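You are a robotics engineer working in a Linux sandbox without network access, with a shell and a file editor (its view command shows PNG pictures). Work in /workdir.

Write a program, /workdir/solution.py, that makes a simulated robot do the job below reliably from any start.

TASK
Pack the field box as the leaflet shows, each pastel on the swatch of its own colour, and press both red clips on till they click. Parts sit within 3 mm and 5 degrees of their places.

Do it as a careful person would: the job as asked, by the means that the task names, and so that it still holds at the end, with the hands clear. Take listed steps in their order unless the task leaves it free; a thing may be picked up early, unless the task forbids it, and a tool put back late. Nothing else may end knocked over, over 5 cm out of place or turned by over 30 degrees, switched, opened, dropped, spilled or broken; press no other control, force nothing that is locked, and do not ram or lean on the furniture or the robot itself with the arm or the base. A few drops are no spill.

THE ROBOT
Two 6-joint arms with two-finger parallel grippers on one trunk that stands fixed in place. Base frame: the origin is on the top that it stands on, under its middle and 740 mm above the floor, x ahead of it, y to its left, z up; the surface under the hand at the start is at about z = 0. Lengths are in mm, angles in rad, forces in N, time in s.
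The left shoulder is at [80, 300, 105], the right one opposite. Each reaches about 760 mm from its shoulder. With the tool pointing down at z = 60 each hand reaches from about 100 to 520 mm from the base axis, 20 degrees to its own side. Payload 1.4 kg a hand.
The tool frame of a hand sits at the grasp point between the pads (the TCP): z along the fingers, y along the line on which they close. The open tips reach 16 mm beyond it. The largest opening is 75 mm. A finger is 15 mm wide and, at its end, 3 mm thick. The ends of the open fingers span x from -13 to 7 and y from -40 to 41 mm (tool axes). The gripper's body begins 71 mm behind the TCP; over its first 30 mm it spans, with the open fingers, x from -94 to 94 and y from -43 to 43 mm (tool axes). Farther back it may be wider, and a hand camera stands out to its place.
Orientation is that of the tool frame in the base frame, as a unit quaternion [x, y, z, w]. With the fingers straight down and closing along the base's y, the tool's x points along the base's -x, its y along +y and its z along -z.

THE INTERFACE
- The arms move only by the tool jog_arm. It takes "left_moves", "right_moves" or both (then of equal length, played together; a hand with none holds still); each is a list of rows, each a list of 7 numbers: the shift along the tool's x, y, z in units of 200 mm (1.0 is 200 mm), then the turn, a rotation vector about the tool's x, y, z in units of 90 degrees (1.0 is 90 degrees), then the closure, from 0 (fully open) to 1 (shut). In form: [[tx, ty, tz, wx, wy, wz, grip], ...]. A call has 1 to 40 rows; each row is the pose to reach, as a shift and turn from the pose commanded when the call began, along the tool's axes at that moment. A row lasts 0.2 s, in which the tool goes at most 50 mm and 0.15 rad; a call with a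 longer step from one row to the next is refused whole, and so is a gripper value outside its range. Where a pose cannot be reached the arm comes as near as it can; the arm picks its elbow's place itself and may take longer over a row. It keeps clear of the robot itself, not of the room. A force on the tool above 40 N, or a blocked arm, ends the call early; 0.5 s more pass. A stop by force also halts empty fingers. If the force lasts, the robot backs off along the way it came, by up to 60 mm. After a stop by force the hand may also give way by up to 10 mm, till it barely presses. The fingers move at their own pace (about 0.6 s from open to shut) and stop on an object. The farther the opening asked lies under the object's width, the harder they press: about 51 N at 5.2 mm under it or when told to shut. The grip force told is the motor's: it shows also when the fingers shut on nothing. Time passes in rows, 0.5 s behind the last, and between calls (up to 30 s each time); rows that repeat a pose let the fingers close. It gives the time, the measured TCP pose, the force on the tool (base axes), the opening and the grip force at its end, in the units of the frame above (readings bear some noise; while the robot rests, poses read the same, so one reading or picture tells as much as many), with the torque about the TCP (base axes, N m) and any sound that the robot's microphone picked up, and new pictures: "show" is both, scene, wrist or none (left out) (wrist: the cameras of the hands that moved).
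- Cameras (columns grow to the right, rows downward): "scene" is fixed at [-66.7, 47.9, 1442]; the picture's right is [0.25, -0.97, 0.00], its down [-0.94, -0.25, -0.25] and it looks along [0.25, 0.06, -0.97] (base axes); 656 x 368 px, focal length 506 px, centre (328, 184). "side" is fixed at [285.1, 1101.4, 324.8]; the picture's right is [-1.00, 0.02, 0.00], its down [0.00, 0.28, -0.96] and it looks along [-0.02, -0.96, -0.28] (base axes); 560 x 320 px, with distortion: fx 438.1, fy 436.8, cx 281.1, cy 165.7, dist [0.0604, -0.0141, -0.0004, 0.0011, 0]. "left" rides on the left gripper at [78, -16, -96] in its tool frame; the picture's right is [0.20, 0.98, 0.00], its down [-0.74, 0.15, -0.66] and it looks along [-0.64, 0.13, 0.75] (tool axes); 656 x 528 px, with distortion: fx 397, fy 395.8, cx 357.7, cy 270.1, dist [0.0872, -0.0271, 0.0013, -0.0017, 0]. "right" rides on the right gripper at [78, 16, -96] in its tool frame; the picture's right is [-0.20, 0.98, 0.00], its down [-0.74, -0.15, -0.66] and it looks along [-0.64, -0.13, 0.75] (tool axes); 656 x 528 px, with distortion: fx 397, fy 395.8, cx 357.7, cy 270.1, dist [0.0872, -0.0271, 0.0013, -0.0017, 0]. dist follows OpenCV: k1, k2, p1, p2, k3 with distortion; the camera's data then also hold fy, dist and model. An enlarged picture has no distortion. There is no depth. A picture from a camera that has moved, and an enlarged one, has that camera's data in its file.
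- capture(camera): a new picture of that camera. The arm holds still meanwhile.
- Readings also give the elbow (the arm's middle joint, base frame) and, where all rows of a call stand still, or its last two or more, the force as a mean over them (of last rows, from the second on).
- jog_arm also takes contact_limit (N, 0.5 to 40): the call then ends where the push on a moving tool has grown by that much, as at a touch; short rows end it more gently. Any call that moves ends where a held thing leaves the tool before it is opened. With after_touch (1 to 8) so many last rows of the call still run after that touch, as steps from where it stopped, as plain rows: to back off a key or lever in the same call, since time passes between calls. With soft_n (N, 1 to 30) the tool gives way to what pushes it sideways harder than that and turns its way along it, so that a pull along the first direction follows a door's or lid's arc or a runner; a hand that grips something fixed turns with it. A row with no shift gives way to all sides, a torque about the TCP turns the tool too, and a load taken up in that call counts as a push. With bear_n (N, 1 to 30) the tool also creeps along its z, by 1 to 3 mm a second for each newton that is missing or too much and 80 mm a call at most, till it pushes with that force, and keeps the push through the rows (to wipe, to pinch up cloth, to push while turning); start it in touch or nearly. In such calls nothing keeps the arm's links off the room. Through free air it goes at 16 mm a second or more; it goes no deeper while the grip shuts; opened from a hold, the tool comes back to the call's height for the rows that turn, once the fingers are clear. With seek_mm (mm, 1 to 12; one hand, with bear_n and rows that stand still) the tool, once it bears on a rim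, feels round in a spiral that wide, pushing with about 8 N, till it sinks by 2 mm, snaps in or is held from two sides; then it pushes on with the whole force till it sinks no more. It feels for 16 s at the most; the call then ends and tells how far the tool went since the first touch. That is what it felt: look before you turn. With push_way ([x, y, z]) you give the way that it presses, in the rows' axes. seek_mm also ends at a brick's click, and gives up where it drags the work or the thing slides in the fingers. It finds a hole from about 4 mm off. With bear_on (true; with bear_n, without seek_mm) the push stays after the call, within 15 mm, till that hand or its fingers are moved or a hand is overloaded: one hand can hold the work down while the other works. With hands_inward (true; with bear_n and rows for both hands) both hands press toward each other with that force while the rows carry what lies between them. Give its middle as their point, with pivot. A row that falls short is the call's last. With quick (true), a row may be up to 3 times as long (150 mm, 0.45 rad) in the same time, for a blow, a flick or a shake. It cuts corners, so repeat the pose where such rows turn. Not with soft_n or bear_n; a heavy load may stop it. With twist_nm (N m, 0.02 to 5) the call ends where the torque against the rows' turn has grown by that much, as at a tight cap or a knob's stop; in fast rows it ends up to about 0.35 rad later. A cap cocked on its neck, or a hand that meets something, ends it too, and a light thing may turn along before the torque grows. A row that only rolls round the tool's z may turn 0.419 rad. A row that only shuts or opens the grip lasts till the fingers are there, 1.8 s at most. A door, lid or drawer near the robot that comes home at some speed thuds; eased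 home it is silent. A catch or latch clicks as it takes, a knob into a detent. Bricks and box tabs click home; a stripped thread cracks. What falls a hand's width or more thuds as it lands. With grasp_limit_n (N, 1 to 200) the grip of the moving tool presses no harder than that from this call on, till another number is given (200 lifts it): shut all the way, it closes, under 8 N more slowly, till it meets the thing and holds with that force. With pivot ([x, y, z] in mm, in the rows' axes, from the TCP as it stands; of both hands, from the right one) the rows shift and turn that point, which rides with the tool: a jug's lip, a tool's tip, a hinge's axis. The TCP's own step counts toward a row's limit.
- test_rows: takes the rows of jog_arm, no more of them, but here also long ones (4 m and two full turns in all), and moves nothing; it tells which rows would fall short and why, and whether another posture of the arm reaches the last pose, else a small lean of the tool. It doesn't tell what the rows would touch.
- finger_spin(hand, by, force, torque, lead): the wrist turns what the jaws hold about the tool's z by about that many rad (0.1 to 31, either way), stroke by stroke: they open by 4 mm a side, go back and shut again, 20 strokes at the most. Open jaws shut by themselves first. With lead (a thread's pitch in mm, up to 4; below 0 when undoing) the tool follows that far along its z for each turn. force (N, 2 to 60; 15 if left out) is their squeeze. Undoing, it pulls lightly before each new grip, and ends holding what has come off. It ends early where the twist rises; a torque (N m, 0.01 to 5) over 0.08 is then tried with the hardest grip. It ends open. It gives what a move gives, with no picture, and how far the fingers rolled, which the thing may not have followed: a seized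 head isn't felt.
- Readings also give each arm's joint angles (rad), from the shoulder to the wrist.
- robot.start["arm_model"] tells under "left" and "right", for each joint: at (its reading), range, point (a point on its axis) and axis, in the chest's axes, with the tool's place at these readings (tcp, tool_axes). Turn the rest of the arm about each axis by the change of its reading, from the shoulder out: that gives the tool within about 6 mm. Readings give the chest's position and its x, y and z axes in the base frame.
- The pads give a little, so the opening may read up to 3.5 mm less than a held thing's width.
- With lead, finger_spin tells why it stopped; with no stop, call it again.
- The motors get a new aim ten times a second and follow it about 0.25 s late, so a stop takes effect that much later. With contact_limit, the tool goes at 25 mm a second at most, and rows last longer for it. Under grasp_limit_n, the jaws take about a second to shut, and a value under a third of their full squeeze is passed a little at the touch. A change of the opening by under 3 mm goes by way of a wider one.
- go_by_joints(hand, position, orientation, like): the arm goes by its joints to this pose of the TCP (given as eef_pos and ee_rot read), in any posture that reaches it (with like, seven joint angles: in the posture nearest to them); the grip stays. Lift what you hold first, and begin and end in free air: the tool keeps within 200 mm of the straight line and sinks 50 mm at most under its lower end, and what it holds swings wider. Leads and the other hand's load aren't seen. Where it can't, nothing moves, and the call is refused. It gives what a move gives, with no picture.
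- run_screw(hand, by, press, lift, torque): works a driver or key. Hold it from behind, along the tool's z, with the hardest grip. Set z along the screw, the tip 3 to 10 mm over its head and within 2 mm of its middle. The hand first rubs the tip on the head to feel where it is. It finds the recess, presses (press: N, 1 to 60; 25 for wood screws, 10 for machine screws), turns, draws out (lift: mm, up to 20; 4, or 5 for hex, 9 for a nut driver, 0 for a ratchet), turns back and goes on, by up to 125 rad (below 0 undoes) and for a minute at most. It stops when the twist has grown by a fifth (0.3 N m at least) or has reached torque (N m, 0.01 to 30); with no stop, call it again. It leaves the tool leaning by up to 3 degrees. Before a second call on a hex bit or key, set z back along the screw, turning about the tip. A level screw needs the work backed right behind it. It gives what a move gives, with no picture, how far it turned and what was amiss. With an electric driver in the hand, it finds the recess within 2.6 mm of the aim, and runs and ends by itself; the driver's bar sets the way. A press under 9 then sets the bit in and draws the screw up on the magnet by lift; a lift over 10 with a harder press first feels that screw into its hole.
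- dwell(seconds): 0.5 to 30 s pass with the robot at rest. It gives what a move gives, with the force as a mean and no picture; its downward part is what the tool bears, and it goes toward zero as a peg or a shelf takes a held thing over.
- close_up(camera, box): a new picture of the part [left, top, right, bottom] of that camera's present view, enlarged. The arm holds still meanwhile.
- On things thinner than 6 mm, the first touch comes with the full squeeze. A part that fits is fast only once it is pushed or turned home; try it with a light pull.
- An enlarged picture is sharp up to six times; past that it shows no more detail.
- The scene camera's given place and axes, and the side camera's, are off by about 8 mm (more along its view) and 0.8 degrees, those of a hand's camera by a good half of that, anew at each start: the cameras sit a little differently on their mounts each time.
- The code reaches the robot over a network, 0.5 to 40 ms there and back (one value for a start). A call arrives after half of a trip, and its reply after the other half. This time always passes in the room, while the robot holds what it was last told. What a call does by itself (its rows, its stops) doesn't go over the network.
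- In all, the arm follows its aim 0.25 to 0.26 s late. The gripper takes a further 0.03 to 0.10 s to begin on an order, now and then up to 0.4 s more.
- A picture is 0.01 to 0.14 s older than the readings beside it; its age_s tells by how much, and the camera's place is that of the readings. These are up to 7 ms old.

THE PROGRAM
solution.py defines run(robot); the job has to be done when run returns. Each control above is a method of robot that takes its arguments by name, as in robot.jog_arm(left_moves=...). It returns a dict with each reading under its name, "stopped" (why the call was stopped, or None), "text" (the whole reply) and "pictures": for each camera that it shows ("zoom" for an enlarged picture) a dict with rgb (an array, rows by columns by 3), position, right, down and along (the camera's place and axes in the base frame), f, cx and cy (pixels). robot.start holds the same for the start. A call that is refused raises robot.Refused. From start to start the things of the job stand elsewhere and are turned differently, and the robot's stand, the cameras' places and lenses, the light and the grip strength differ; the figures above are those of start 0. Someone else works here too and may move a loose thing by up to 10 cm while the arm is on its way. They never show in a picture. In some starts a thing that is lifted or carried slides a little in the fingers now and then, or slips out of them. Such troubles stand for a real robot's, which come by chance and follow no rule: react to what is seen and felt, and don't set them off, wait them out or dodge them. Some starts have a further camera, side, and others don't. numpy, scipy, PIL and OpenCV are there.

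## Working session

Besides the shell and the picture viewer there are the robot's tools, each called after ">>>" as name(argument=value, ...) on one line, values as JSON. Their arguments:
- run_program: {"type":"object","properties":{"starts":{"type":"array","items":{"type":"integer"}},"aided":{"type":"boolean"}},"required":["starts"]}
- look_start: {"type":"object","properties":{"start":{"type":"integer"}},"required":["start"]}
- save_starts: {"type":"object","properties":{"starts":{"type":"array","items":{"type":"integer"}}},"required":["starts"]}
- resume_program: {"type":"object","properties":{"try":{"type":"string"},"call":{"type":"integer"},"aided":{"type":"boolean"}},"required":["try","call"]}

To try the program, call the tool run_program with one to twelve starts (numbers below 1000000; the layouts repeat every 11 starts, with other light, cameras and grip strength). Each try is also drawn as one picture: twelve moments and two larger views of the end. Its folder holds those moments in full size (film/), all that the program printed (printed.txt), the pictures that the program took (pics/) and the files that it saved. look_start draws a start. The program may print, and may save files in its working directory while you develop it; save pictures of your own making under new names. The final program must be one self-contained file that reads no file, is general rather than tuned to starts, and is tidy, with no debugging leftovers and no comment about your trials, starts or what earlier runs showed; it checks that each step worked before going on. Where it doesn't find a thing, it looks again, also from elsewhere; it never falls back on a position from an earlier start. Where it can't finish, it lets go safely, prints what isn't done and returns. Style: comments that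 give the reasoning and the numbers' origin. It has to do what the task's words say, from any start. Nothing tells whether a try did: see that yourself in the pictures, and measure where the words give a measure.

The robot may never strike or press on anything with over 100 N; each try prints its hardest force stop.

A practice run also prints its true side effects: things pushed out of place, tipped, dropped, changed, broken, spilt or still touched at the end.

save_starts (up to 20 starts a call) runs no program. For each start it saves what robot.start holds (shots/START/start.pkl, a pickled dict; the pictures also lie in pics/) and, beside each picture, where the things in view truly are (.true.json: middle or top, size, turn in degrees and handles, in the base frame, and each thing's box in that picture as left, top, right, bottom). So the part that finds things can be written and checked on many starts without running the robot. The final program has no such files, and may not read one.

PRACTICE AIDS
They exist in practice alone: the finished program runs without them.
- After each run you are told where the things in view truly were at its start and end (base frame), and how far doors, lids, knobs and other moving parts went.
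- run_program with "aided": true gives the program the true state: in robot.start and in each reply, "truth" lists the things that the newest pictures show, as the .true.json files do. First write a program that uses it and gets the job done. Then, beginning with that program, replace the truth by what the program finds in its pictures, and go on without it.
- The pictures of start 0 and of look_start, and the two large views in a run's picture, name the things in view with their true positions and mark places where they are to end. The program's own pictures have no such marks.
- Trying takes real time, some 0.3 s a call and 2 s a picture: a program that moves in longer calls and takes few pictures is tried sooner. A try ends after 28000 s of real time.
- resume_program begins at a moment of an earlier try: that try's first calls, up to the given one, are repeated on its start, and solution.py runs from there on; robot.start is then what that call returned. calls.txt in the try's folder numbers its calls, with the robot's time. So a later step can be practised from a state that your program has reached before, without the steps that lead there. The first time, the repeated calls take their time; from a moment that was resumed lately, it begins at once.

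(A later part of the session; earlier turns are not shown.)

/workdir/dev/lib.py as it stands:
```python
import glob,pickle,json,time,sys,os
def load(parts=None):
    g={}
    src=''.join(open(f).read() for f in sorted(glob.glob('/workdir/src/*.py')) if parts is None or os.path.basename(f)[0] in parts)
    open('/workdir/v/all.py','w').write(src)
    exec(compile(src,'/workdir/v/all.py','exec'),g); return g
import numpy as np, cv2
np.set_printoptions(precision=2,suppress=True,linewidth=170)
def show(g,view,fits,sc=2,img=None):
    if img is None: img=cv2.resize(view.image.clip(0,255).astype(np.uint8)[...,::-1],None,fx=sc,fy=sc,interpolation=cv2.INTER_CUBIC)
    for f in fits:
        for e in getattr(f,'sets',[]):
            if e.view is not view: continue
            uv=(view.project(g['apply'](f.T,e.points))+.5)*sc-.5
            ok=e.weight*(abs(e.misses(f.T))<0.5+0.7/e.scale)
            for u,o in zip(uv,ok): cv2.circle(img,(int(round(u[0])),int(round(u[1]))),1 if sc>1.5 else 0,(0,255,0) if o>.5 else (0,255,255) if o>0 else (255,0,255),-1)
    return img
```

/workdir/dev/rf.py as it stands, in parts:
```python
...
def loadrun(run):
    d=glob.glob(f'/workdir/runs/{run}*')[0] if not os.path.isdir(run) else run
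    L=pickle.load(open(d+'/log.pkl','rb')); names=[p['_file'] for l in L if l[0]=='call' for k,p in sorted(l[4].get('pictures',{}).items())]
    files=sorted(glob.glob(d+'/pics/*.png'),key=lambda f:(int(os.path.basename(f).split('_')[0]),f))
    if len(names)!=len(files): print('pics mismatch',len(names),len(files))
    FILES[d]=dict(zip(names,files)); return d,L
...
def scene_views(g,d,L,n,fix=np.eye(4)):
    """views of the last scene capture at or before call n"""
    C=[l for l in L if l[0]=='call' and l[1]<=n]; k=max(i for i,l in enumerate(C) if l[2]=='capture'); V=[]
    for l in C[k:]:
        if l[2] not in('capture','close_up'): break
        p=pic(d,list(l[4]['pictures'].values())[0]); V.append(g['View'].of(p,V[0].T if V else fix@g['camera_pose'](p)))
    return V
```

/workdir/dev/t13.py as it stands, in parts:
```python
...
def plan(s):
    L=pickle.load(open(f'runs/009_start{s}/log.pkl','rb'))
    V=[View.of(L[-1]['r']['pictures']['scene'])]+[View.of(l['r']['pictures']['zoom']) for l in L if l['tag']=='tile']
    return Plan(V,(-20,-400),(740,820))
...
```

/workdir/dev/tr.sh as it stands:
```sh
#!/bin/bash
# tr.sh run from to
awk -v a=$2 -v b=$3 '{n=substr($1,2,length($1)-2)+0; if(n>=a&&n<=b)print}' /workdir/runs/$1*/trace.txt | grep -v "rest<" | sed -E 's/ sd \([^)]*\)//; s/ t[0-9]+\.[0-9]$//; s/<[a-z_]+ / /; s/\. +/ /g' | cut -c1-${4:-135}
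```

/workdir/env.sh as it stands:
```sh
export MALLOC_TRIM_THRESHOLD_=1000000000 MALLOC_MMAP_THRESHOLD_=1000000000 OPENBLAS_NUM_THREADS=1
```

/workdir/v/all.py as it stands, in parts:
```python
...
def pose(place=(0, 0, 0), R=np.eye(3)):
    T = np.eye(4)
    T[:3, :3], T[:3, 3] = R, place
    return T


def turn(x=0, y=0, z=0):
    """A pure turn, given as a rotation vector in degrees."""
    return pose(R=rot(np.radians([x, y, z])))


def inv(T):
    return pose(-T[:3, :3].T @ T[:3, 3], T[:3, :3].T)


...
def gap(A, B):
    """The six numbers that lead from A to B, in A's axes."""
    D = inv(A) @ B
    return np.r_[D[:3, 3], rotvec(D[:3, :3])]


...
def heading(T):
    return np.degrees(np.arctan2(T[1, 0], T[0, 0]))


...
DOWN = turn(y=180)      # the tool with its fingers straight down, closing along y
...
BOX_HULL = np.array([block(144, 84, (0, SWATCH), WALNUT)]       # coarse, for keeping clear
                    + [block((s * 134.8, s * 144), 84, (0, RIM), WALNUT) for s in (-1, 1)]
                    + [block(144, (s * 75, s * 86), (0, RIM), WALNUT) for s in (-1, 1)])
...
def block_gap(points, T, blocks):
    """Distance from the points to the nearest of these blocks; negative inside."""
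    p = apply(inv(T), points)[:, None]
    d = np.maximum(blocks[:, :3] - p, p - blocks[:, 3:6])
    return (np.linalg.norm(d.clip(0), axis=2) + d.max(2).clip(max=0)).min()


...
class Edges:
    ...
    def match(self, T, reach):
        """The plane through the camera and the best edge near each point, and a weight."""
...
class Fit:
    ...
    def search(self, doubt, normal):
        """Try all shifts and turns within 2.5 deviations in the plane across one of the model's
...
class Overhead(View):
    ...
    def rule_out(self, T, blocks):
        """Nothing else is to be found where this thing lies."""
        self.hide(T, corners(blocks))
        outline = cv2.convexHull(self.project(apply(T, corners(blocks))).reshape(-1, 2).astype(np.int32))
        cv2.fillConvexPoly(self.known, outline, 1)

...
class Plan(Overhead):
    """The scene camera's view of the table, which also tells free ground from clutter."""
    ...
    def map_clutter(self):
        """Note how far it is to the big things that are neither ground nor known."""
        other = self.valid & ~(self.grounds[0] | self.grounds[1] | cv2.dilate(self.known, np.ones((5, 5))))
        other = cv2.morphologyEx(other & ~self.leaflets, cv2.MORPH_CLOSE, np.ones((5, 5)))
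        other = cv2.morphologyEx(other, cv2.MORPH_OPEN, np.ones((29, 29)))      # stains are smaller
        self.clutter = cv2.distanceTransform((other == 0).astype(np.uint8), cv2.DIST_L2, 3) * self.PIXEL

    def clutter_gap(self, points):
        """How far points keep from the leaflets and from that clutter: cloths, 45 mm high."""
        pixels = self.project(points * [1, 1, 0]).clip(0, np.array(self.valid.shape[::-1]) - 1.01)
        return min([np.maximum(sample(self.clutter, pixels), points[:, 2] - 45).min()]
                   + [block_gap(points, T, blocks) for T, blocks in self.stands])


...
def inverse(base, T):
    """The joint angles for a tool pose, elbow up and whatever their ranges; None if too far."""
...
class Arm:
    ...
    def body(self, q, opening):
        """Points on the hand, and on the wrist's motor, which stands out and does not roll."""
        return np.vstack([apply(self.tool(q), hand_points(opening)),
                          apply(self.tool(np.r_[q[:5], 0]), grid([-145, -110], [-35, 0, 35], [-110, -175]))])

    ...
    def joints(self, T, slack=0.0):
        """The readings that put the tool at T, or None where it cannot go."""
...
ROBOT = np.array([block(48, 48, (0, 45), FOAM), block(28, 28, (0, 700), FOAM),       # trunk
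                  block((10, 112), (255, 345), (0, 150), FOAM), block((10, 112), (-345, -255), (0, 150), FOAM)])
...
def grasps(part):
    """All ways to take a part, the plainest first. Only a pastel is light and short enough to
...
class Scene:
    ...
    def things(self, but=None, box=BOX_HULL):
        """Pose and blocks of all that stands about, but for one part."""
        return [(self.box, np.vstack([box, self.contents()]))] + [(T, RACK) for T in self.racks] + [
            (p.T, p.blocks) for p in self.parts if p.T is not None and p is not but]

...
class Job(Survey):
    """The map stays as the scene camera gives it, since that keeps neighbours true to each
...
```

```bash
cd /workdir; dev/tr.sh 016_start1 135 166 125 | grep -v "fit see_box"; dev/tr.sh 016_start1 580 593 125; grep -h "no arm gets" -B1 runs/016_start5/trace.txt | grep -v "^--" | cut -c1-100 | head -8
```

```text
[135] l inspect n15 at [303 324 87.] err (1.4 -0.4 1.1 | -0.3 -0.3 -0.1) F [ 1 0 -1.] w74.4 t453
[135]   fit inspect sup 0.91 n47 d (0.1 0.3 0.1 | -0.1 -0.1 -0.4)
[135]   fit inspect sup 0.98 n47 d (1.1 0.6 -0.9 | 0.9 -0.8 -0.9)
[135] SEATED orange pastel 0.6
[135] PACK yellow pastel
[135] CHOOSE yellow pastel left at [119 50 0.] side 0 pitch 0 cost 0.0 open 31 room 19.6
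[137] l pick n36 at [117 52 87.] err (-1.3 0.0 -0.6 | 0.1 0.0 -0.1) F [ 1 -0 -0.] w31.0 t466
[137]   fit sight sup 1.00 n54 d (-1.5 -0.7 0.7 | 0.6 -0.1 0.1)
[138] l pick n10 at [117 52 41.] err (0.1 0.6 0.4 | 0.2 -0.1 0.0) F [ 0 -0 -1.] w31.0 t468
[138]   fit sight sup 1.00 n54 d (-0.8 0.4 0.2 | 0.6 0.2 -0.1)
[139] l pick n11 at [117 51 24.] err (0.4 -0.6 -0.8 | -0.1 -0.2 0.3) F [-0 -0 0.] w31.0 t471
[140] l grip n2 at [116 51 25.] err (-0.0 -0.3 -0.2 | -0.0 -0.0 0.1) F [ 0 -2 -1.] w16.8 t472
[140] SETBACK no free spot for the yellow pastel
[141] l grip n2 at [116 51 25.] err (-0.3 -0.9 0.2 | -0.1 -0.1 0.0) F [0 0 0.] w16.3 t503
[146] PACK yellow pastel
[146] SETBACK no free spot for the yellow pastel
[147] l grip n2 at [249 557 172.] err (-2.0 1.3 1.0 | 0.2 -0.1 -0.2) F [ 0 -0 -1.] w16.3 t541
[150] SETBACK no free spot for the yellow pastel
[150] PACK yellow pastel
[150] SETBACK no free spot for the yellow pastel
[151] l grip n2 at [249 557 172.] err (-1.8 1.6 1.4 | 0.3 -0.1 -0.2) F [ 0 -1 -1.] w16.3 t572
[154] SETBACK no free spot for the yellow pastel
[154] PACK yellow pastel
[154] SETBACK no free spot for the yellow pastel
[155] l grip n2 at [249 557 172.] err (-1.7 1.7 0.8 | 0.2 -0.1 -0.2) F [ 0 -0 -1.] w16.3 t603
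[158] SETBACK no free spot for the yellow pastel
[158] PACK purple pastel
[158] CHOOSE purple pastel left at [182 164 2.] side 0 pitch 0 cost 1.5 open 25 room 3.8
[159] SOUND thud
[160] l pick n32 at [182 165 95.] err (0.4 -0.3 0.1 | -0.1 0.2 -0.2) F [ 0 -0 -1.] w25.5 t641
[160]   fit sight sup 1.00 n54 d (-0.4 0.3 -0.5 | -0.2 -0.7 -0.1)
[161] l pick n11 at [182 166 40.] err (-0.2 0.1 -0.9 | -0.0 0.1 0.1) F [ 1 -1 0.] w25.5 t644
[161]   fit sight sup 0.97 n71 d (0.1 -0.5 -0.2 | 0.2 -0.3 -0.3)
[162] l pick n11 at [181 166 26.] err (-0.5 0.3 0.6 | -0.0 0.0 0.0) F [-1 1 1.] w25.4 t647
[163] l grip n2 at [182 166 25.] err (0.5 0.2 0.3 | 0.1 -0.2 -0.1) F [0 0 0.] w16.2 t648
[164] l insert n18 at [256 196 94.] err (0.7 -0.1 -0.0 | -0.2 -0.1 0.0) F [1 0 1.] w16.2 t652
[164]   fit see_load sup 0.84 n37 d (0.2 -0.1 0.1 | 0.5 0.1 0.7)
[165] l lower n11 at [254 197 55.] err (-0.3 -0.2 -0.1 | 0.0 -0.0 -0.0) F [-0 0 -0.] w16.2 t656
[165]   fit see_load sup 0.94 n36 d (0.0 0.1 0.1 | -0.2 -0.1 0.1)
[166] l lower n11 at [256 197 44.] err (0.8 -0.1 2.5 | 0.2 0.0 0.1) F [-1 -1 2.] w16.2 t659
[166]   fit see_load sup 0.93 n35 d (0.2 0.1 -0.2 | 0.0 -0.0 0.1)
[166] LOWER purple pastel 1.1 0.7
[581] survey box [304.9 193.6   4.7] -91.3 missing []
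[581] PACK yellow pastel
[581] CHOOSE yellow pastel left at [248 559 7.] side 270 pitch 0 cost 5.0 open 70 room 8.8
[582] l pick n24 at [248 557 87.] err (-0.8 -0.4 1.4 | 0.0 -0.0 0.2) F [-0 -0 -1.] w69.5 t2066
[582]   fit sight sup 1.00 n67 d (-2.4 0.0 1.8 | 0.7 -0.1 -0.4)
[583] l pick n10 at [251 560 48.] err (0.7 0.0 -1.0 | -0.2 0.0 -0.1) F [0 0 1.] w69.5 t2068
[583]   fit sight sup 1.00 n67 d (-0.0 0.3 0.5 | 0.0 0.3 -0.2)
[584] l pick n11 at [251 559 34.] err (0.3 -0.0 0.7 | 0.1 -0.0 -0.1) F [ 0 -1 0.] w69.5 t2071
[585] l grip n2 at [251 560 34.] err (0.1 0.9 0.2 | 0.3 -0.1 -0.0) F [0 2 1.] w57.6 t2072
[585] SETBACK no free spot for the yellow pastel
[586] l grip n2 at [251 560 34.] err (0.1 0.9 0.2 | 0.3 -0.1 -0.0) F [1 1 1.] w55.0 t2103
[590] SETBACK no free spot for the yellow pastel
[590] PACK yellow pastel
[590] SETBACK no free spot for the yellow pastel
[591] l grip n2 at [252 556 171.] err (0.3 0.3 0.2 | 0.2 0.0 0.4) F [-1 -0 -2.] w55.0 t2138
[185] PACK purple pastel
[185] SETBACK no arm gets at the purple pastel
[274] PACK green pastel
[274] SETBACK no arm gets at the green pastel
[299] PACK green pastel
[299] SETBACK no arm gets at the green pastel
[307] PACK green pastel
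[307] SETBACK no arm gets at the green pastel
```

```bash
cd /workdir/dev; . ../env.sh; cat > t44.py <<'E'
from rf import *
import re
g=load(); globals().update({k:v for k,v in g.items() if k[0]!='_'})
# per grip: pose of load by pick geometry vs. fits
for run in sys.argv[1:]:
    d,L=loadrun(run); print('==',run); out=[]
    tr=open(d+'/trace.txt').read().split('\n'); names={}
    cur=None
    for line in tr:
        m=re.match(r'\[(\d+)\] CHOOSE (\w+) (\w+) (\w)',line)
        if m: cur=m.group(2)[:4]+m.group(4)+re.search(r'pitch (\S+)',line).group(1)
        m=re.match(r'\[(\d+)\]',line)
        if m: names[int(m.group(1))]=cur
    first=True; seen=set()
    for l in L:
        if l[0]=='fit' and l[2].startswith('sight'): first=True
        if l[0]=='fit' and l[2].startswith('see_load') and (first or l[1] in seen):
            a=l[3]; dd=gap(a['guess'],a['out']); first=False
            s='%.2f(%.1f %.1f %.0f)'%(a['support'],dd[0] if a['doubt'][0]>1 else dd[1],dd[2],np.degrees(dd[4] if a['doubt'][0]>1 else dd[3]))
            if l[1] in seen: out[-1]+='>'+s
            else: out.append('%d %s %s'%(l[1],names[l[1]-1],s))
            seen.add(l[1])
    print('; '.join(out))
E
python3 t44.py 016_start3 016_start5 016_start6 016_start8
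```

```text
== 016_start3Traceback (most recent call last):
  File "/workdir/dev/t44.py", line 21, in <module>
    else: out.append('%d %s %s'%(l[1],names[l[1]-1],s))
                                      ~~~~~^^^^^^^^
KeyError: 43
```

```bash
cd /workdir/dev; . ../env.sh; sed -i 's/names\[l\[1\]-1\]/names[max(k for k in names if k<l[1])]/' t44.py; python3 t44.py 016_start3 016_start5 016_start6 016_start8
```

```text
== 016_start3
44 divil0 0.86(0.2 0.4 0); 54 divil0 0.89(-0.0 -0.5 -1); 110 pinkr0 0.67(0.2 1.7 -0)>0.65(-0.1 2.3 0); 123 pinkl0 0.89(0.3 0.2 1); 150 redl10 0.83(-1.9 0.3 0); 176 oranl0 0.79(-0.8 0.0 1); 196 oranl0 0.90(0.6 -0.4 -0); 207 yelll0 0.75(-2.0 -0.8 -0); 221 purpl10 0.94(0.4 2.2 1); 233 bluel-10 0.76(0.8 -0.1 0); 259 teall20 0.97(-0.6 0.5 -1); 302 greel0 0.94(-0.1 2.2 -2); 315 blacl0 0.38(-0.4 -0.3 2)>0.58(-3.9 4.8 9); 335 blacl0 0.76(0.3 1.6 0); 350 browr-10 0.86(1.0 0.2 -0); 363 greyr-20 0.86(0.9 0.4 -0); 379 whitl-10 0.71(-1.6 -0.7 1)>0.76(-3.0 0.2 3); 394 covel0 0.75(-0.1 -0.0 0)>0.75(-0.1 -0.0 0); 408 covel0 0.84(-1.3 0.5 0); 423 covel0 0.90(1.2 2.6 -0); 435 clipl0 0.81(-0.1 -1.6 -2); 468 clipl10 0.84(-0.4 -0.4 0); 494 clipl0 0.81(1.2 -0.0 1); 520 clipr0 0.74(0.6 0.3 3)>0.75(0.7 0.3 3); 531 clipl0 0.80(-1.1 -0.5 -1); 563 clipl0 0.77(-0.5 -0.7 -2); 587 clipl0 0.78(0.5 -0.7 -2); 611 clipl0 0.90(0.3 1.0 1); 642 clipl0 0.88(0.2 0.2 -1); 670 clipl0 0.90(-0.0 -0.1 -2); 696 clipl0 0.84(-0.9 -1.0 -2); 731 clipl0 0.83(-0.5 -0.6 -2); 756 clipl0 0.82(0.1 -0.1 -2)
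== 016_start5
44 divil0 0.92(-1.2 -0.6 1); 54 divil0 0.81(-0.6 -0.5 -1); 80 pinkl10 0.91(-0.8 1.1 -0); 92 redl-10 0.67(1.4 2.0 -0)>0.67(1.3 2.1 -1); 105 oranl-20 0.86(0.0 -0.5 -1); 131 yelll0 0.06(1.4 0.7 1)>0.08(2.7 0.2 -1); 172 yelll10 0.00(0.1 -0.0 -0)>0.02(-4.8 3.5 1); 196 purpr-20 0.85(-0.7 0.4 0); 228 bluel0 0.69(-1.7 -3.2 -1)>0.70(-0.7 -6.5 0); 259 bluel0 0.84(1.2 0.0 -0); 269 teall0 0.69(-2.2 -2.5 -0)>0.69(-2.0 -3.0 -0); 321 blacl10 0.83(1.9 -0.2 -0); 380 greyl10 0.68(1.1 -1.0 -2)>0.71(1.8 -1.6 -4); 409 whitr-20 0.77(-0.1 3.0 0); 521 yelll20 0.92(-0.4 -0.1 0); 541 greer-30 0.81(0.1 0.0 0); 683 whitr-20 0.80(0.6 0.9 -0)
== 016_start6
41 divil0 1.00(-0.5 -0.1 1); 52 divil0 1.00(-0.6 -0.3 -0); 64 pinkr0 0.76(-1.6 0.6 0); 74 pinkl0 0.94(-1.3 -1.4 -0); 86 redr-38 0.69(0.1 0.8 -1)>0.69(-0.4 0.9 -1); 96 redl0 0.81(-0.9 -1.3 -0); 108 oranl-20 0.89(0.5 1.7 -1); 119 yelll0 0.87(0.1 0.1 -0); 161 purpl0 0.85(-0.2 0.0 -0); 204 bluel0 0.93(-0.8 0.2 0); 248 tealr0 1.00(0.2 -2.3 0); 275 teall0 1.00(0.8 0.9 -1); 312 greel0 0.92(-0.2 -0.9 -1); 323 blacl0 0.89(-0.5 0.4 -0); 369 browl-20 0.81(-0.3 -0.4 -0); 381 greyl0 0.69(0.6 0.7 -0)>0.68(1.5 1.7 -1); 442 whitl-10 0.90(1.4 -1.8 -0); 454 teall0 0.99(0.7 1.5 -1); 476 teall0 0.98(0.5 2.6 -1); 488 covel0 0.78(-0.3 1.0 0); 499 covel0 0.92(0.1 0.4 1); 510 covel0 0.87(0.3 1.8 -0); 523 clipr0 0.95(1.5 -0.7 -1); 536 clipl0 0.91(0.4 0.2 -0); 577 clipl0 0.88(-0.7 -0.7 0); 604 clipl0 0.93(0.1 0.3 1); 631 clipl0 0.88(-0.3 -0.1 -1); 666 clipl0 0.90(-0.8 0.5 -0); 690 clipl0 0.86(-0.0 0.2 -1); 716 clipl0 0.92(0.6 0.4 0); 742 clipl0 0.86(-1.0 0.2 0); 758 clipl0 0.88(0.8 -3.3 1); 790 clipl0 0.87(0.0 0.4 -1); 818 clipl-10 0.86(-0.7 -0.6 -1)
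== 016_start8
46 divil0 0.98(-0.2 -0.2 0); 62 divil0 0.98(-1.8 0.1 -0); 125 pinkl0 0.84(-1.2 0.9 0); 153 redl0 0.91(1.0 0.7 -0); 166 oranr-30 0.79(-1.0 -0.7 -0); 231 oranl0 0.89(0.4 1.8 -2); 264 yellr0 0.77(-0.5 -1.3 -0); 347 purpr0 0.04(0.0 -0.3 0)>0.05(0.0 -1.5 0); 403 bluel-10 0.80(-1.5 -0.1 0); 414 teall0 0.73(-0.6 -0.3 -0)>0.73(-0.6 -0.3 -0); 427 greel0 0.68(-0.3 1.7 0)>0.70(-1.1 2.7 1); 439 blacl10 0.91(-1.0 -1.4 -1); 540 greyr-10 0.10(-1.5 -1.5 -2)>0.10(-0.8 -1.5 -3); 574 greyl0 0.66(-4.2 -3.5 -1)>0.68(-4.5 -3.4 -0); 587 whitr-20 0.71(-1.9 0.8 -0)>0.76(-4.0 2.2 1); 609 whitl0 0.73(1.8 -2.7 0)>0.76(1.1 -5.0 -0); 624 yellr0 0.97(-0.2 -0.7 0); 636 yelll0 0.79(0.7 -2.3 -1)
```

```bash
cd /workdir/dev; . ../env.sh; cat > t45.py <<'E'
from rf import *
g=load(); globals().update({k:v for k,v in g.items() if k[0]!='_'})
base=np.array([60,300,105.])
print('q3 excess over 1.515 (deg), roll 0 / roll 90')
for z in (25,45,60,85,105,130):
    print(z,[ (r,*[None if q is None else round(np.degrees(q[3]-1.515)) for yaw in(0,90) for q in [inverse(base,pose((60+r,300,z))@turn(z=yaw)@DOWN)]]) for r in (130,170,210,250,290,330,370,410,450)])
E
python3 t45.py; grep -h "offsets" ../runs/01[56]*/trace.txt | grep "   8\. \]\|7\.9\]\| 8\.[0-9]\]" | awk '!s[$1 substr($0,14,12)]++' | tail -0; for d in ../runs/01[56]*; do grep offsets $d/trace.txt | tail -1 | cut -c1-90; done
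```

```text
q3 excess over 1.515 (deg), roll 0 / roll 90
25 [(130, -32, -27), (170, -34, -32), (210, -35, -34), (250, -34, -35), (290, -32, -34), (330, -29, -32), (370, -24, -29), (410, -17, -24), (450, -6, -18)]
45 [(130, -26, -22), (170, -29, -26), (210, -30, -29), (250, -29, -30), (290, -28, -29), (330, -24, -28), (370, -20, -24), (410, -13, -20), (450, None, -13)]
60 [(130, -22, -18), (170, -25, -23), (210, -26, -25), (250, -26, -26), (290, -24, -26), (330, -21, -24), (370, -17, -21), (410, -10, -17), (450, None, -10)]
85 [(130, -16, -12), (170, -19, -16), (210, -20, -19), (250, -20, -20), (290, -19, -20), (330, -16, -19), (370, -11, -16), (410, -4, -11), (450, None, -4)]
105 [(130, -12, -8), (170, -15, -12), (210, -16, -15), (250, -16, -16), (290, -14, -16), (330, -11, -14), (370, -6, -11), (410, 2, -7), (450, None, 1)]
130 [(130, -6, -2), (170, -9, -6), (210, -10, -9), (250, -10, -10), (290, -9, -10), (330, -6, -9), (370, 0, -6), (410, None, -1), (450, None, None)]
[26] offsets [-1.5 -0.  -0.7 -1.4 -0.  -1.9] [-1.6  1.8 -1.5  4.1 -1.6  0.4] box [302.6 19
[28] offsets [-1.2  1.1 -0.3  0.2  2.  -0.3] [-0.   1.   0.2  0.9 -1.5  1.3] box [236.8 10
[26] offsets [ 0.9  0.8  1.5  1.3  2.1 -0.2] [ 1.5  1.4 -0.2 -0.8 -0.2  0.5] box [287.4 20
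[26] offsets [-0.4  0.3  0.5 -1.3  0.2 -0.8] [-2.   1.3  0.5  1.8  2.4 -0.5] box [299.  20
[28] offsets [-1.6  0.  -0.3 -1.9  0.2 -1.7] [-1.7  1.4 -0.5  3.2 -1.4  0.8] box [303.7 19
[30] offsets [-1.   1.1  0.2 -0.2  1.8 -0.5] [-0.   1.1  0.4  0.7 -1.4  1.3] box [236.4 10
[27] offsets [ 1.2 -0.2  0.6  2.5  2.3 -0.2] [ 1.9  1.1 -1.  -0.3 -0.8  0.8] box [288. 208
[27] offsets [-0.4 -0.1 -0.2 -0.9  1.1 -4.6] [-0.   0.6 -0.5 -0.8  1.1  0.9] box [301.3 20
[26] offsets [ 0.7  0.3 -0.6 -1.7  0.7 -0.8] [ 0.7  1.1 -1.2 -3.4  0.1 -1.3] box [309.  20
[29] offsets [ 2.1  0.3  0.4  2.3 -0.2 -0.6] [ 2.2  0.7 -0.5 -1.4 -1.5 -1. ] box [291.1 20
```

```bash
cd /workdir/dev; . ../env.sh; cat > rs.py <<'E'
"""rebuild the Job of a run at a call"""
from rf import *
g=load(); globals().update({k:v for k,v in g.items() if k[0]!='_'})
def rebuild(run,n):
    d,L=loadrun(run); S=[l for l in L if l[0]=='state' and l[1]<=n][-1][2]; sv=[l for l in L if l[0]=='survey' and l[1]<=n][-1]
    class R: start=L[0][4]
    j=Job(R); j.fix,j.box,j.racks=np.array(S['fix']),np.array(S['box']),[np.array(T) for T in S['racks']]
    by={p.name:p for p in j.parts}; j.parts=[by[x[0]] for x in S['parts']]; Ts={x[0]:x[1] for x in sv[2]['parts']}
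    for p,(nm,seat,packed) in zip(j.parts,S['parts']): p.packed=packed; p.seat=np.array(seat); p.T=Ts[nm]
    for a,(o,m,gn,aim,c) in zip(j.arms,S['arms']): a.offsets,a.mount,a.gain,a.aim,a.box=np.array(o),np.array(m),np.array(gn),np.array(aim),j.box
    mid=j.box[1,3]*.5+100; j.plan=Plan(scene_views(g,d,L,sv[1],j.fix),(-20,mid-640),(740,mid+640)); j.plan.rule_out(j.box,BOX_HULL)
    for p in j.parts:
        if p.T is not None: j.plan.rule_out(p.T,p.blocks)
        if p.packed: p.T=None
    j.plan.map_clutter(); j.level_known=True
    return j,by
def why(j,arm,T,opening,part):
    q=arm.joints(T,0.06)
    if q is None: return 'joints %s'%(None if inverse(arm.base,T) is None else (inverse(arm.base,T)-arm.offsets).round(2))
    pts=arm.body(q,opening)
    return 'clut %.0f stands %s robot %.0f things %.0f low %.0f'%(j.plan.clutter_gap(pts),[round(block_gap(pts,*s)) for s in j.plan.stands],block_gap(pts,np.eye(4),ROBOT),min(block_gap(pts,*t) for t in j.things(part)),pts[:,2].min())
E
cat > t46.py <<'E'
from rs import *
j,by=rebuild('016_start1',135); p=by['yellow pastel']; a=j.arms[0]; gr=j.grasps['pastel'][0]
for s in (p.seat,p.seat@turn(z=180)): print(why(j,a,j.box@s@inv(gr.held),23,p))
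j,by=rebuild('016_start5',299)
for nm in('green pastel','brown pastel'):
    p=by[nm]; print(nm,p.T[:3,3].round(),heading(p.T)); k=0
    for gr in j.grasps['pastel']:
        for a in j.arms:
            if a.joints(p.T@gr.reach,.06) is not None and k<7: k+=1; print('  ',a.name,gr.side,gr.pitch,round(gr.cost),why(j,a,p.T@gr.reach,gr.opening,p))
E
python3 t46.py
```

```text
clut 153 stands [424, 255, 153, 258, 242, 274] robot 199 things 8 low 27
clut 154 stands [442, 256, 154, 259, 213, 275] robot 199 things 8 low 27
green pastel [607. -47.   0.] -170.09528096162143
   right 180 -30 9 clut -3 stands [86, 57, -3, 52, 506, 62] robot 379 things 27 low 6
   right 180 -30 9 clut 13 stands [68, 41, 13, 36, 528, 46] robot 389 things 21 low 3
   right 180 -30 10 clut 1 stands [86, 62, 1, 57, 507, 67] robot 374 things 23 low 6
   right 180 -38 10 clut 1 stands [85, 70, 1, 65, 510, 75] robot 385 things 13 low 6
   right 180 -30 11 clut 2 stands [86, 62, 2, 57, 507, 67] robot 374 things 25 low 6
   right 180 -38 12 clut 3 stands [85, 70, 3, 65, 510, 75] robot 385 things 13 low 6
   right 180 -30 12 clut 15 stands [67, 53, 15, 47, 530, 58] robot 377 things 23 low 3
brown pastel [472. 154.   8.] -83.62939823153974
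   left 0 0 0 clut 44 stands [224, 142, 44, 137, 293, 147] robot 319 things -5 low 16
   left 0 -10 1 clut 52 stands [251, 144, 52, 138, 277, 149] robot 317 things -5 low 16
   left 0 10 1 clut 34 stands [199, 141, 34, 135, 311, 146] robot 323 things -5 low 16
   left 180 10 1 clut 51 stands [278, 152, 51, 147, 270, 157] robot 302 things -5 low 16
   left 0 0 2 clut 44 stands [224, 142, 44, 137, 293, 147] robot 319 things -2 low 16
   left 0 0 2 clut 43 stands [214, 142, 43, 136, 301, 147] robot 321 things -4 low 16
   left 0 0 2 clut 45 stands [233, 143, 45, 137, 285, 148] robot 318 things -5 low 17
```

```bash
cd /workdir; ls; cat build.sh; cat env.sh; wc -l src/*; cat src/a_geom.py src/b_kit.py
```

```text
__pycache__
build.sh
dev
env.sh
mont.py
pics
runs
shots
solution.py
src
start0
v
#!/bin/bash
# build.sh [python line]  -> dev build ; build.sh final -> clean build
cd /workdir
if [ "$1" = final ]; then cat src/*.py > solution.py; else (cat src/*.py dev/hook.py; echo "$1") > solution.py; fi
python3 -m py_compile solution.py && wc -l solution.py
export MALLOC_TRIM_THRESHOLD_=1000000000 MALLOC_MMAP_THRESHOLD_=1000000000 OPENBLAS_NUM_THREADS=1
   85 src/a_geom.py
  161 src/b_kit.py
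  253 src/c_fit.py
  292 src/d_find.py
  250 src/e_arm.py
  165 src/f_plan.py
  163 src/g_job.py
  340 src/h_work.py
 1709 total
"""Pack the field box: two dividers, twelve pastels, three covers, two clips.

The scene camera tells roughly where everything lies. The arms' readings are some degrees
off, so each arm is first calibrated on the box, and every grasp and every insertion is then
steered by fitting block models of the parts to the edges in that hand's own picture.
Lengths are in mm, angles in rad unless a name or call says degrees.
"""
import itertools

import cv2
import numpy as np
from scipy.optimize import least_squares, linear_sum_assignment
from scipy.spatial import ConvexHull
from scipy.spatial.transform import Rotation


class Setback(Exception):
    """A step did not work; the scene is looked at anew and the step tried again."""


# ---------------------------------------------------------------- poses (4 x 4 matrices)

def rot(vector):
    return cv2.Rodrigues(np.asarray(vector, float))[0]


def rotvec(R):
    return Rotation.from_matrix(R).as_rotvec()


def pose(place=(0, 0, 0), R=np.eye(3)):
    T = np.eye(4)
    T[:3, :3], T[:3, 3] = R, place
    return T


def turn(x=0, y=0, z=0):
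    """A pure turn, given as a rotation vector in degrees."""
    return pose(R=rot(np.radians([x, y, z])))


def inv(T):
    return pose(-T[:3, :3].T @ T[:3, 3], T[:3, :3].T)


def apply(T, points):
    return np.asarray(points, float) @ T[:3, :3].T + T[:3, 3]


def nudge(step):
    """The pose for six numbers: a shift, then a rotation vector."""
    return pose(step[:3], rot(step[3:]))


def gap(A, B):
    """The six numbers that lead from A to B, in A's axes."""
    D = inv(A) @ B
    return np.r_[D[:3, 3], rotvec(D[:3, :3])]


def spread(x, y, z, roll, pitch, yaw):
    """Standard deviations of a pose, given in mm and degrees."""
    return np.r_[x, y, z, np.radians([roll, pitch, yaw])]


def unit(v):
    return v / (np.linalg.norm(v, axis=-1, keepdims=True) + 1e-9)


def grid(*axes):
    return np.stack(np.meshgrid(*axes, indexing='ij'), -1).reshape(-1, len(axes))


def heading(T):
    return np.degrees(np.arctan2(T[1, 0], T[0, 0]))


def levelled(T, like):
    """T's place and heading, with the height and tilt of another pose."""
    return pose((*(T - like)[:2, 3], 0)) @ like @ turn(z=heading(T) - heading(like))


DOWN = turn(y=180)      # the tool with its fingers straight down, closing along y


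# ---------------------------------------------------------------- the kit
# Every part is a stack of blocks with its origin in the middle of its underside and x along
# its length. Sizes and colours (sRGB, on a face that looks up) were measured in close-ups.

WALNUT, FOAM, PAPER = (119, 91, 77), (87, 89, 95), (145, 133, 110)
BRASS, PLYWOOD, LIME = (180, 140, 55), (185, 164, 127), (209, 190, 156)
LINING, CLIP_RED, FINGER_GREY = (38, 38, 40), (156, 62, 59), (52, 52, 52)
BOARD, BOARD_TOP = (170, 150, 116), 8           # the board that most of the kit lies on
PALETTE = {                                     # in the leaflet's order, bay after bay
    'pink': (212, 141, 173), 'red': (186, 50, 56), 'orange': (196, 114, 49),
    'yellow': (212, 186, 50), 'purple': (110, 65, 154), 'blue': (47, 83, 187),
    'teal': (41, 146, 151), 'green': (71, 138, 69), 'black': (41, 41, 44),
    'brown': (107, 70, 51), 'grey': (133, 134, 140), 'white': (218, 218, 215)}

BAY, ROW = 92, 33                               # pitch of the bays (x) and of the pockets (y)
FLOOR, SWATCH, FOAM_TOP, RIM = 8, 12.3, 19.8, 39.8      # heights in the box
POCKETS = grid([-BAY, 0, BAY], ROW * (np.arange(4) - 1.5))


def block(x, y, z, colour, radius=0.3):
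    """Low corner, high corner, colour, edge radius. A lone number spans both sides of 0."""
    x, y = ((-v, v) if np.isscalar(v) else sorted(v) for v in (x, y))
    return (x[0], y[0], z[0], x[1], y[1], z[1], *colour, radius)


def box_blocks():
    """The empty box. Its lead-in chamfers (1.5 wide, 3 deep) are modelled as steps."""
    blocks = [block(144, 84, (0, FLOOR), WALNUT)]
    for s in (-1, 1):
        blocks += [block((s * 134.8, s * 144), 84, (FLOOR, RIM - 3), WALNUT),
                   block((s * 136.3, s * 144), 84, (FLOOR, RIM), WALNUT),
                   block(136.3, (s * 79.3, s * 84), (FLOOR, RIM), WALNUT)]
        for x, u in grid([-BAY / 2, BAY / 2], [-1, 1]):
            blocks.append(block((x + u * 12.9, x + u * 16.8), (s * 84, s * 88), (20, RIM), BRASS))
    for x in (-BAY, 0, BAY):
        low, high = max(x - 42.6, -134.8), min(x + 42.6, 134.8)
        for s in (-1, 1):
            blocks += [block((low, high), (s * 75, s * 79.3), (FLOOR, RIM - 3), WALNUT),
                       block((low + 1.5, high - 1.5), (s * 76.5, s * 79.3), (FLOOR, RIM), WALNUT),
                       block((x + s * 29.2, low if s < 0 else high), 75, (FLOOR, FOAM_TOP), FOAM)]
        ribs = np.r_[-75, grid(POCKETS[:4, 1], [-9.5, 9.5]).sum(1), 75].reshape(-1, 2)
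        blocks += [block((x - 29.2, x + 29.2), rib, (FLOOR, FOAM_TOP), FOAM) for rib in ribs]
        blocks.append(block((x - 30, x + 30), 70, (FLOOR, SWATCH - 0.1), FOAM))
    blocks += [block((x - 28, x + 28), (y - 8.7, y + 8.7), (FLOOR, SWATCH), PAPER, 0)
               for x, y in POCKETS]
    return np.array(blocks)


def swatch_colour(part):
    """A swatch is a scribble with about a fifth of the paper showing."""
    return 0.8 * part.mark[6:9] + 0.2 * np.array(PAPER)


def pastel_blocks(colour):
    return np.array([block(28, 8.5, (0, 17), colour, 1.5)])


BOX = box_blocks()
DIVIDER = np.array([block(78, 3, (0, 30), LIME, 0.4)])
COVER = np.array([block(73.9, 41.9, (0, 9), LINING, 1.5), block(74, 42, (6, 10), PLYWOOD, 0.5),
                  block(22, 7, (10, 28), WALNUT, 1.5)])
CLIP = np.array([block(88.3, 12, (16, 20), CLIP_RED, 0.8), block(25, 6, (20, 34), CLIP_RED, 1.5)]
                + [block((s * 84.8, s * 88.3), 12, (0, 16), CLIP_RED) for s in (-1, 1)])
RACK = np.array([block(86, 16, (0, 11), BOARD)])        # the rails that a divider stands between
BOX_HULL = np.array([block(144, 84, (0, SWATCH), WALNUT)]       # coarse, for keeping clear
                    + [block((s * 134.8, s * 144), 84, (0, RIM), WALNUT) for s in (-1, 1)]
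                    + [block(144, (s * 75, s * 86), (0, RIM), WALNUT) for s in (-1, 1)])


class Part:
    """A thing to be packed, what is known of it, and how it is handled.

    seat    its pose in the box when packed
    mark    the block whose top face it is searched by
    hold    the block that the fingers hold it by; `tip`: the fingertips' height on it
    along   how far from the middle it may be held, toward the end that the camera is on
    entry   how far above its seat it first meets the box
    """

    def __init__(self, kind, name, blocks, seat, mark, hold, tip, along, entry, force):
        self.kind, self.name, self.blocks, self.seat = kind, name, blocks, seat
        self.mark, self.hold, self.tip, self.along = blocks[mark], blocks[hold], tip, along
        self.entry, self.force = entry, force
        # Held by the ends of its handle, a cover or clip lies across the hand's picture, which
        # then shows both of its ends and both walls. Held by the sides, only one end would show.
        self.side = 90 if kind in ('cover', 'clip') else 0
        self.T = None           # where it lies loose, if that is known
        self.last = None        # else where it was lost sight of
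        self.misses = 0         # how often it has failed to go in
        self.packed = False


KINDS = 'divider', 'pastel', 'cover', 'clip'     # the leaflet's four steps


def kit():
    """All parts in the leaflet's order."""
    def across(x, z):
        return pose((x, 0, z)) @ turn(z=90)
    # A divider is held off its middle so that the camera sees one end. A pastel is held by its
    # upper half, which stands out of the foam, and gently, being chalk.
    return ([Part('divider', f'divider {k + 1}', DIVIDER, across(x, FLOOR), 0, 0, 15, (24, 32), RIM - FLOOR, 30)
             for k, x in enumerate((-BAY / 2, BAY / 2))]
            + [Part('pastel', f'{name} pastel', pastel_blocks(colour), pose((x, y, SWATCH)), 0, 0, 8,
                    (0, -9, 9, -17, 17), FOAM_TOP - SWATCH, 15)
               for (name, colour), (x, y) in zip(PALETTE.items(), POCKETS)]
            + [Part('cover', f'cover {k + 1}', COVER, across(x, RIM - 10), 2, 2, 13.5, (0,), 10, 30)
               for k, x in enumerate((-BAY, 0, BAY))]
            + [Part('clip', f'clip {k + 1}', CLIP, across(x, RIM - 16), 0, 1, 22.5, (0,), 16, 45)
               for k, x in enumerate((-BAY / 2, BAY / 2))])


def moved(blocks, T):
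    """Blocks after a shift and quarter turns."""
    a, b = apply(T, blocks[:, :3]), apply(T, blocks[:, 3:6])
    return np.c_[np.minimum(a, b), np.maximum(a, b), blocks[:, 6:]]


def corners(blocks):
    return np.array([list(itertools.product(*zip(b[:3], b[3:6]))) for b in blocks])


def block_gap(points, T, blocks):
    """Distance from the points to the nearest of these blocks; negative inside."""
    p = apply(inv(T), points)[:, None]
    d = np.maximum(blocks[:, :3] - p, p - blocks[:, 3:6])
    return (np.linalg.norm(d.clip(0), axis=2) + d.max(2).clip(max=0)).min()


# The outline of a finger as its camera sees it, from the root over the tip and back along the
# fin: tool x, distance outward from the pad, tool z.
FINGER = np.array([
    (7, 25, -53), (7, 7.9, -13.3), (7, 2.6, 14), (3.1, 2.4, 15.8), (-0.3, 0, 16), (-3.3, 0, 15.3),
    (-6.6, 0, 13.5), (-11.2, 0, 7.1), (-16.1, 0, 2.6), (-20.7, 0.35, -3.3), (-25.6, 0.55, -9),
    (-32, 1.2, -13.6), (-36, 1.3, -20), (-40.7, 1.65, -26), (-46.4, 2, -31.8)])


def finger(points, side, opening):
    return (np.asarray(points, float) + [0, opening / 2, 0]) * [1, side, 1]


def hand_points(opening):
    """Points on the hand's underside, closer together toward the fingertips."""
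    slices = [(15.5, -3, 4, 2.6), (13, -7, 7, 3), (7, -11, 7, 4.2), (2.5, -16, 7, 5), (-3, -21, 7, 6),
              (-9, -26, 7, 7), (-14, -32, 7, 8.2), (-20, -36, 7, 11), (-26, -41, 7, 13.5),
              (-32, -47, 7, 16), (-39, -66, 7, 19), (-46, -85, 7, 22), (-55, -90, 7, 25)]
    side = np.vstack([grid(np.linspace(a, b, int((b - a) / 7) + 2), [0, thick], [z]) for z, a, b, thick in slices])
    body = grid(np.linspace(-96, 20, 9), np.linspace(-45, 45, 7), [-68, -105])
    camera = grid([62, 78, 94], [-30, -15, 0, 15, 30], [-80, -112])
    return np.vstack([finger(side, -1, opening), finger(side, 1, opening), body, camera])


def hand_solids(opening):
    """Convex pieces, as their corners in the tool frame, that block the hand camera's view."""
    tip = np.r_[FINGER[1:10], [(7, 0, 16), (7, 0, -13.3), (-25, 6, -13.3)]]
    root = np.r_[FINGER[:2], FINGER[9:], [(7, 0, -13.3), (7, 0, -60), (7, 25, -60), (-85, 2, -46),
                                          (-85, 25, -55), (-25, 6, -13.3), (-85, 0, -60)]]
    body = grid([-140, -12], [-70, 70], [-58, -150])
    return [finger(p, s, opening) for p in (tip, root) for s in (-1, 1)] + [body]
```

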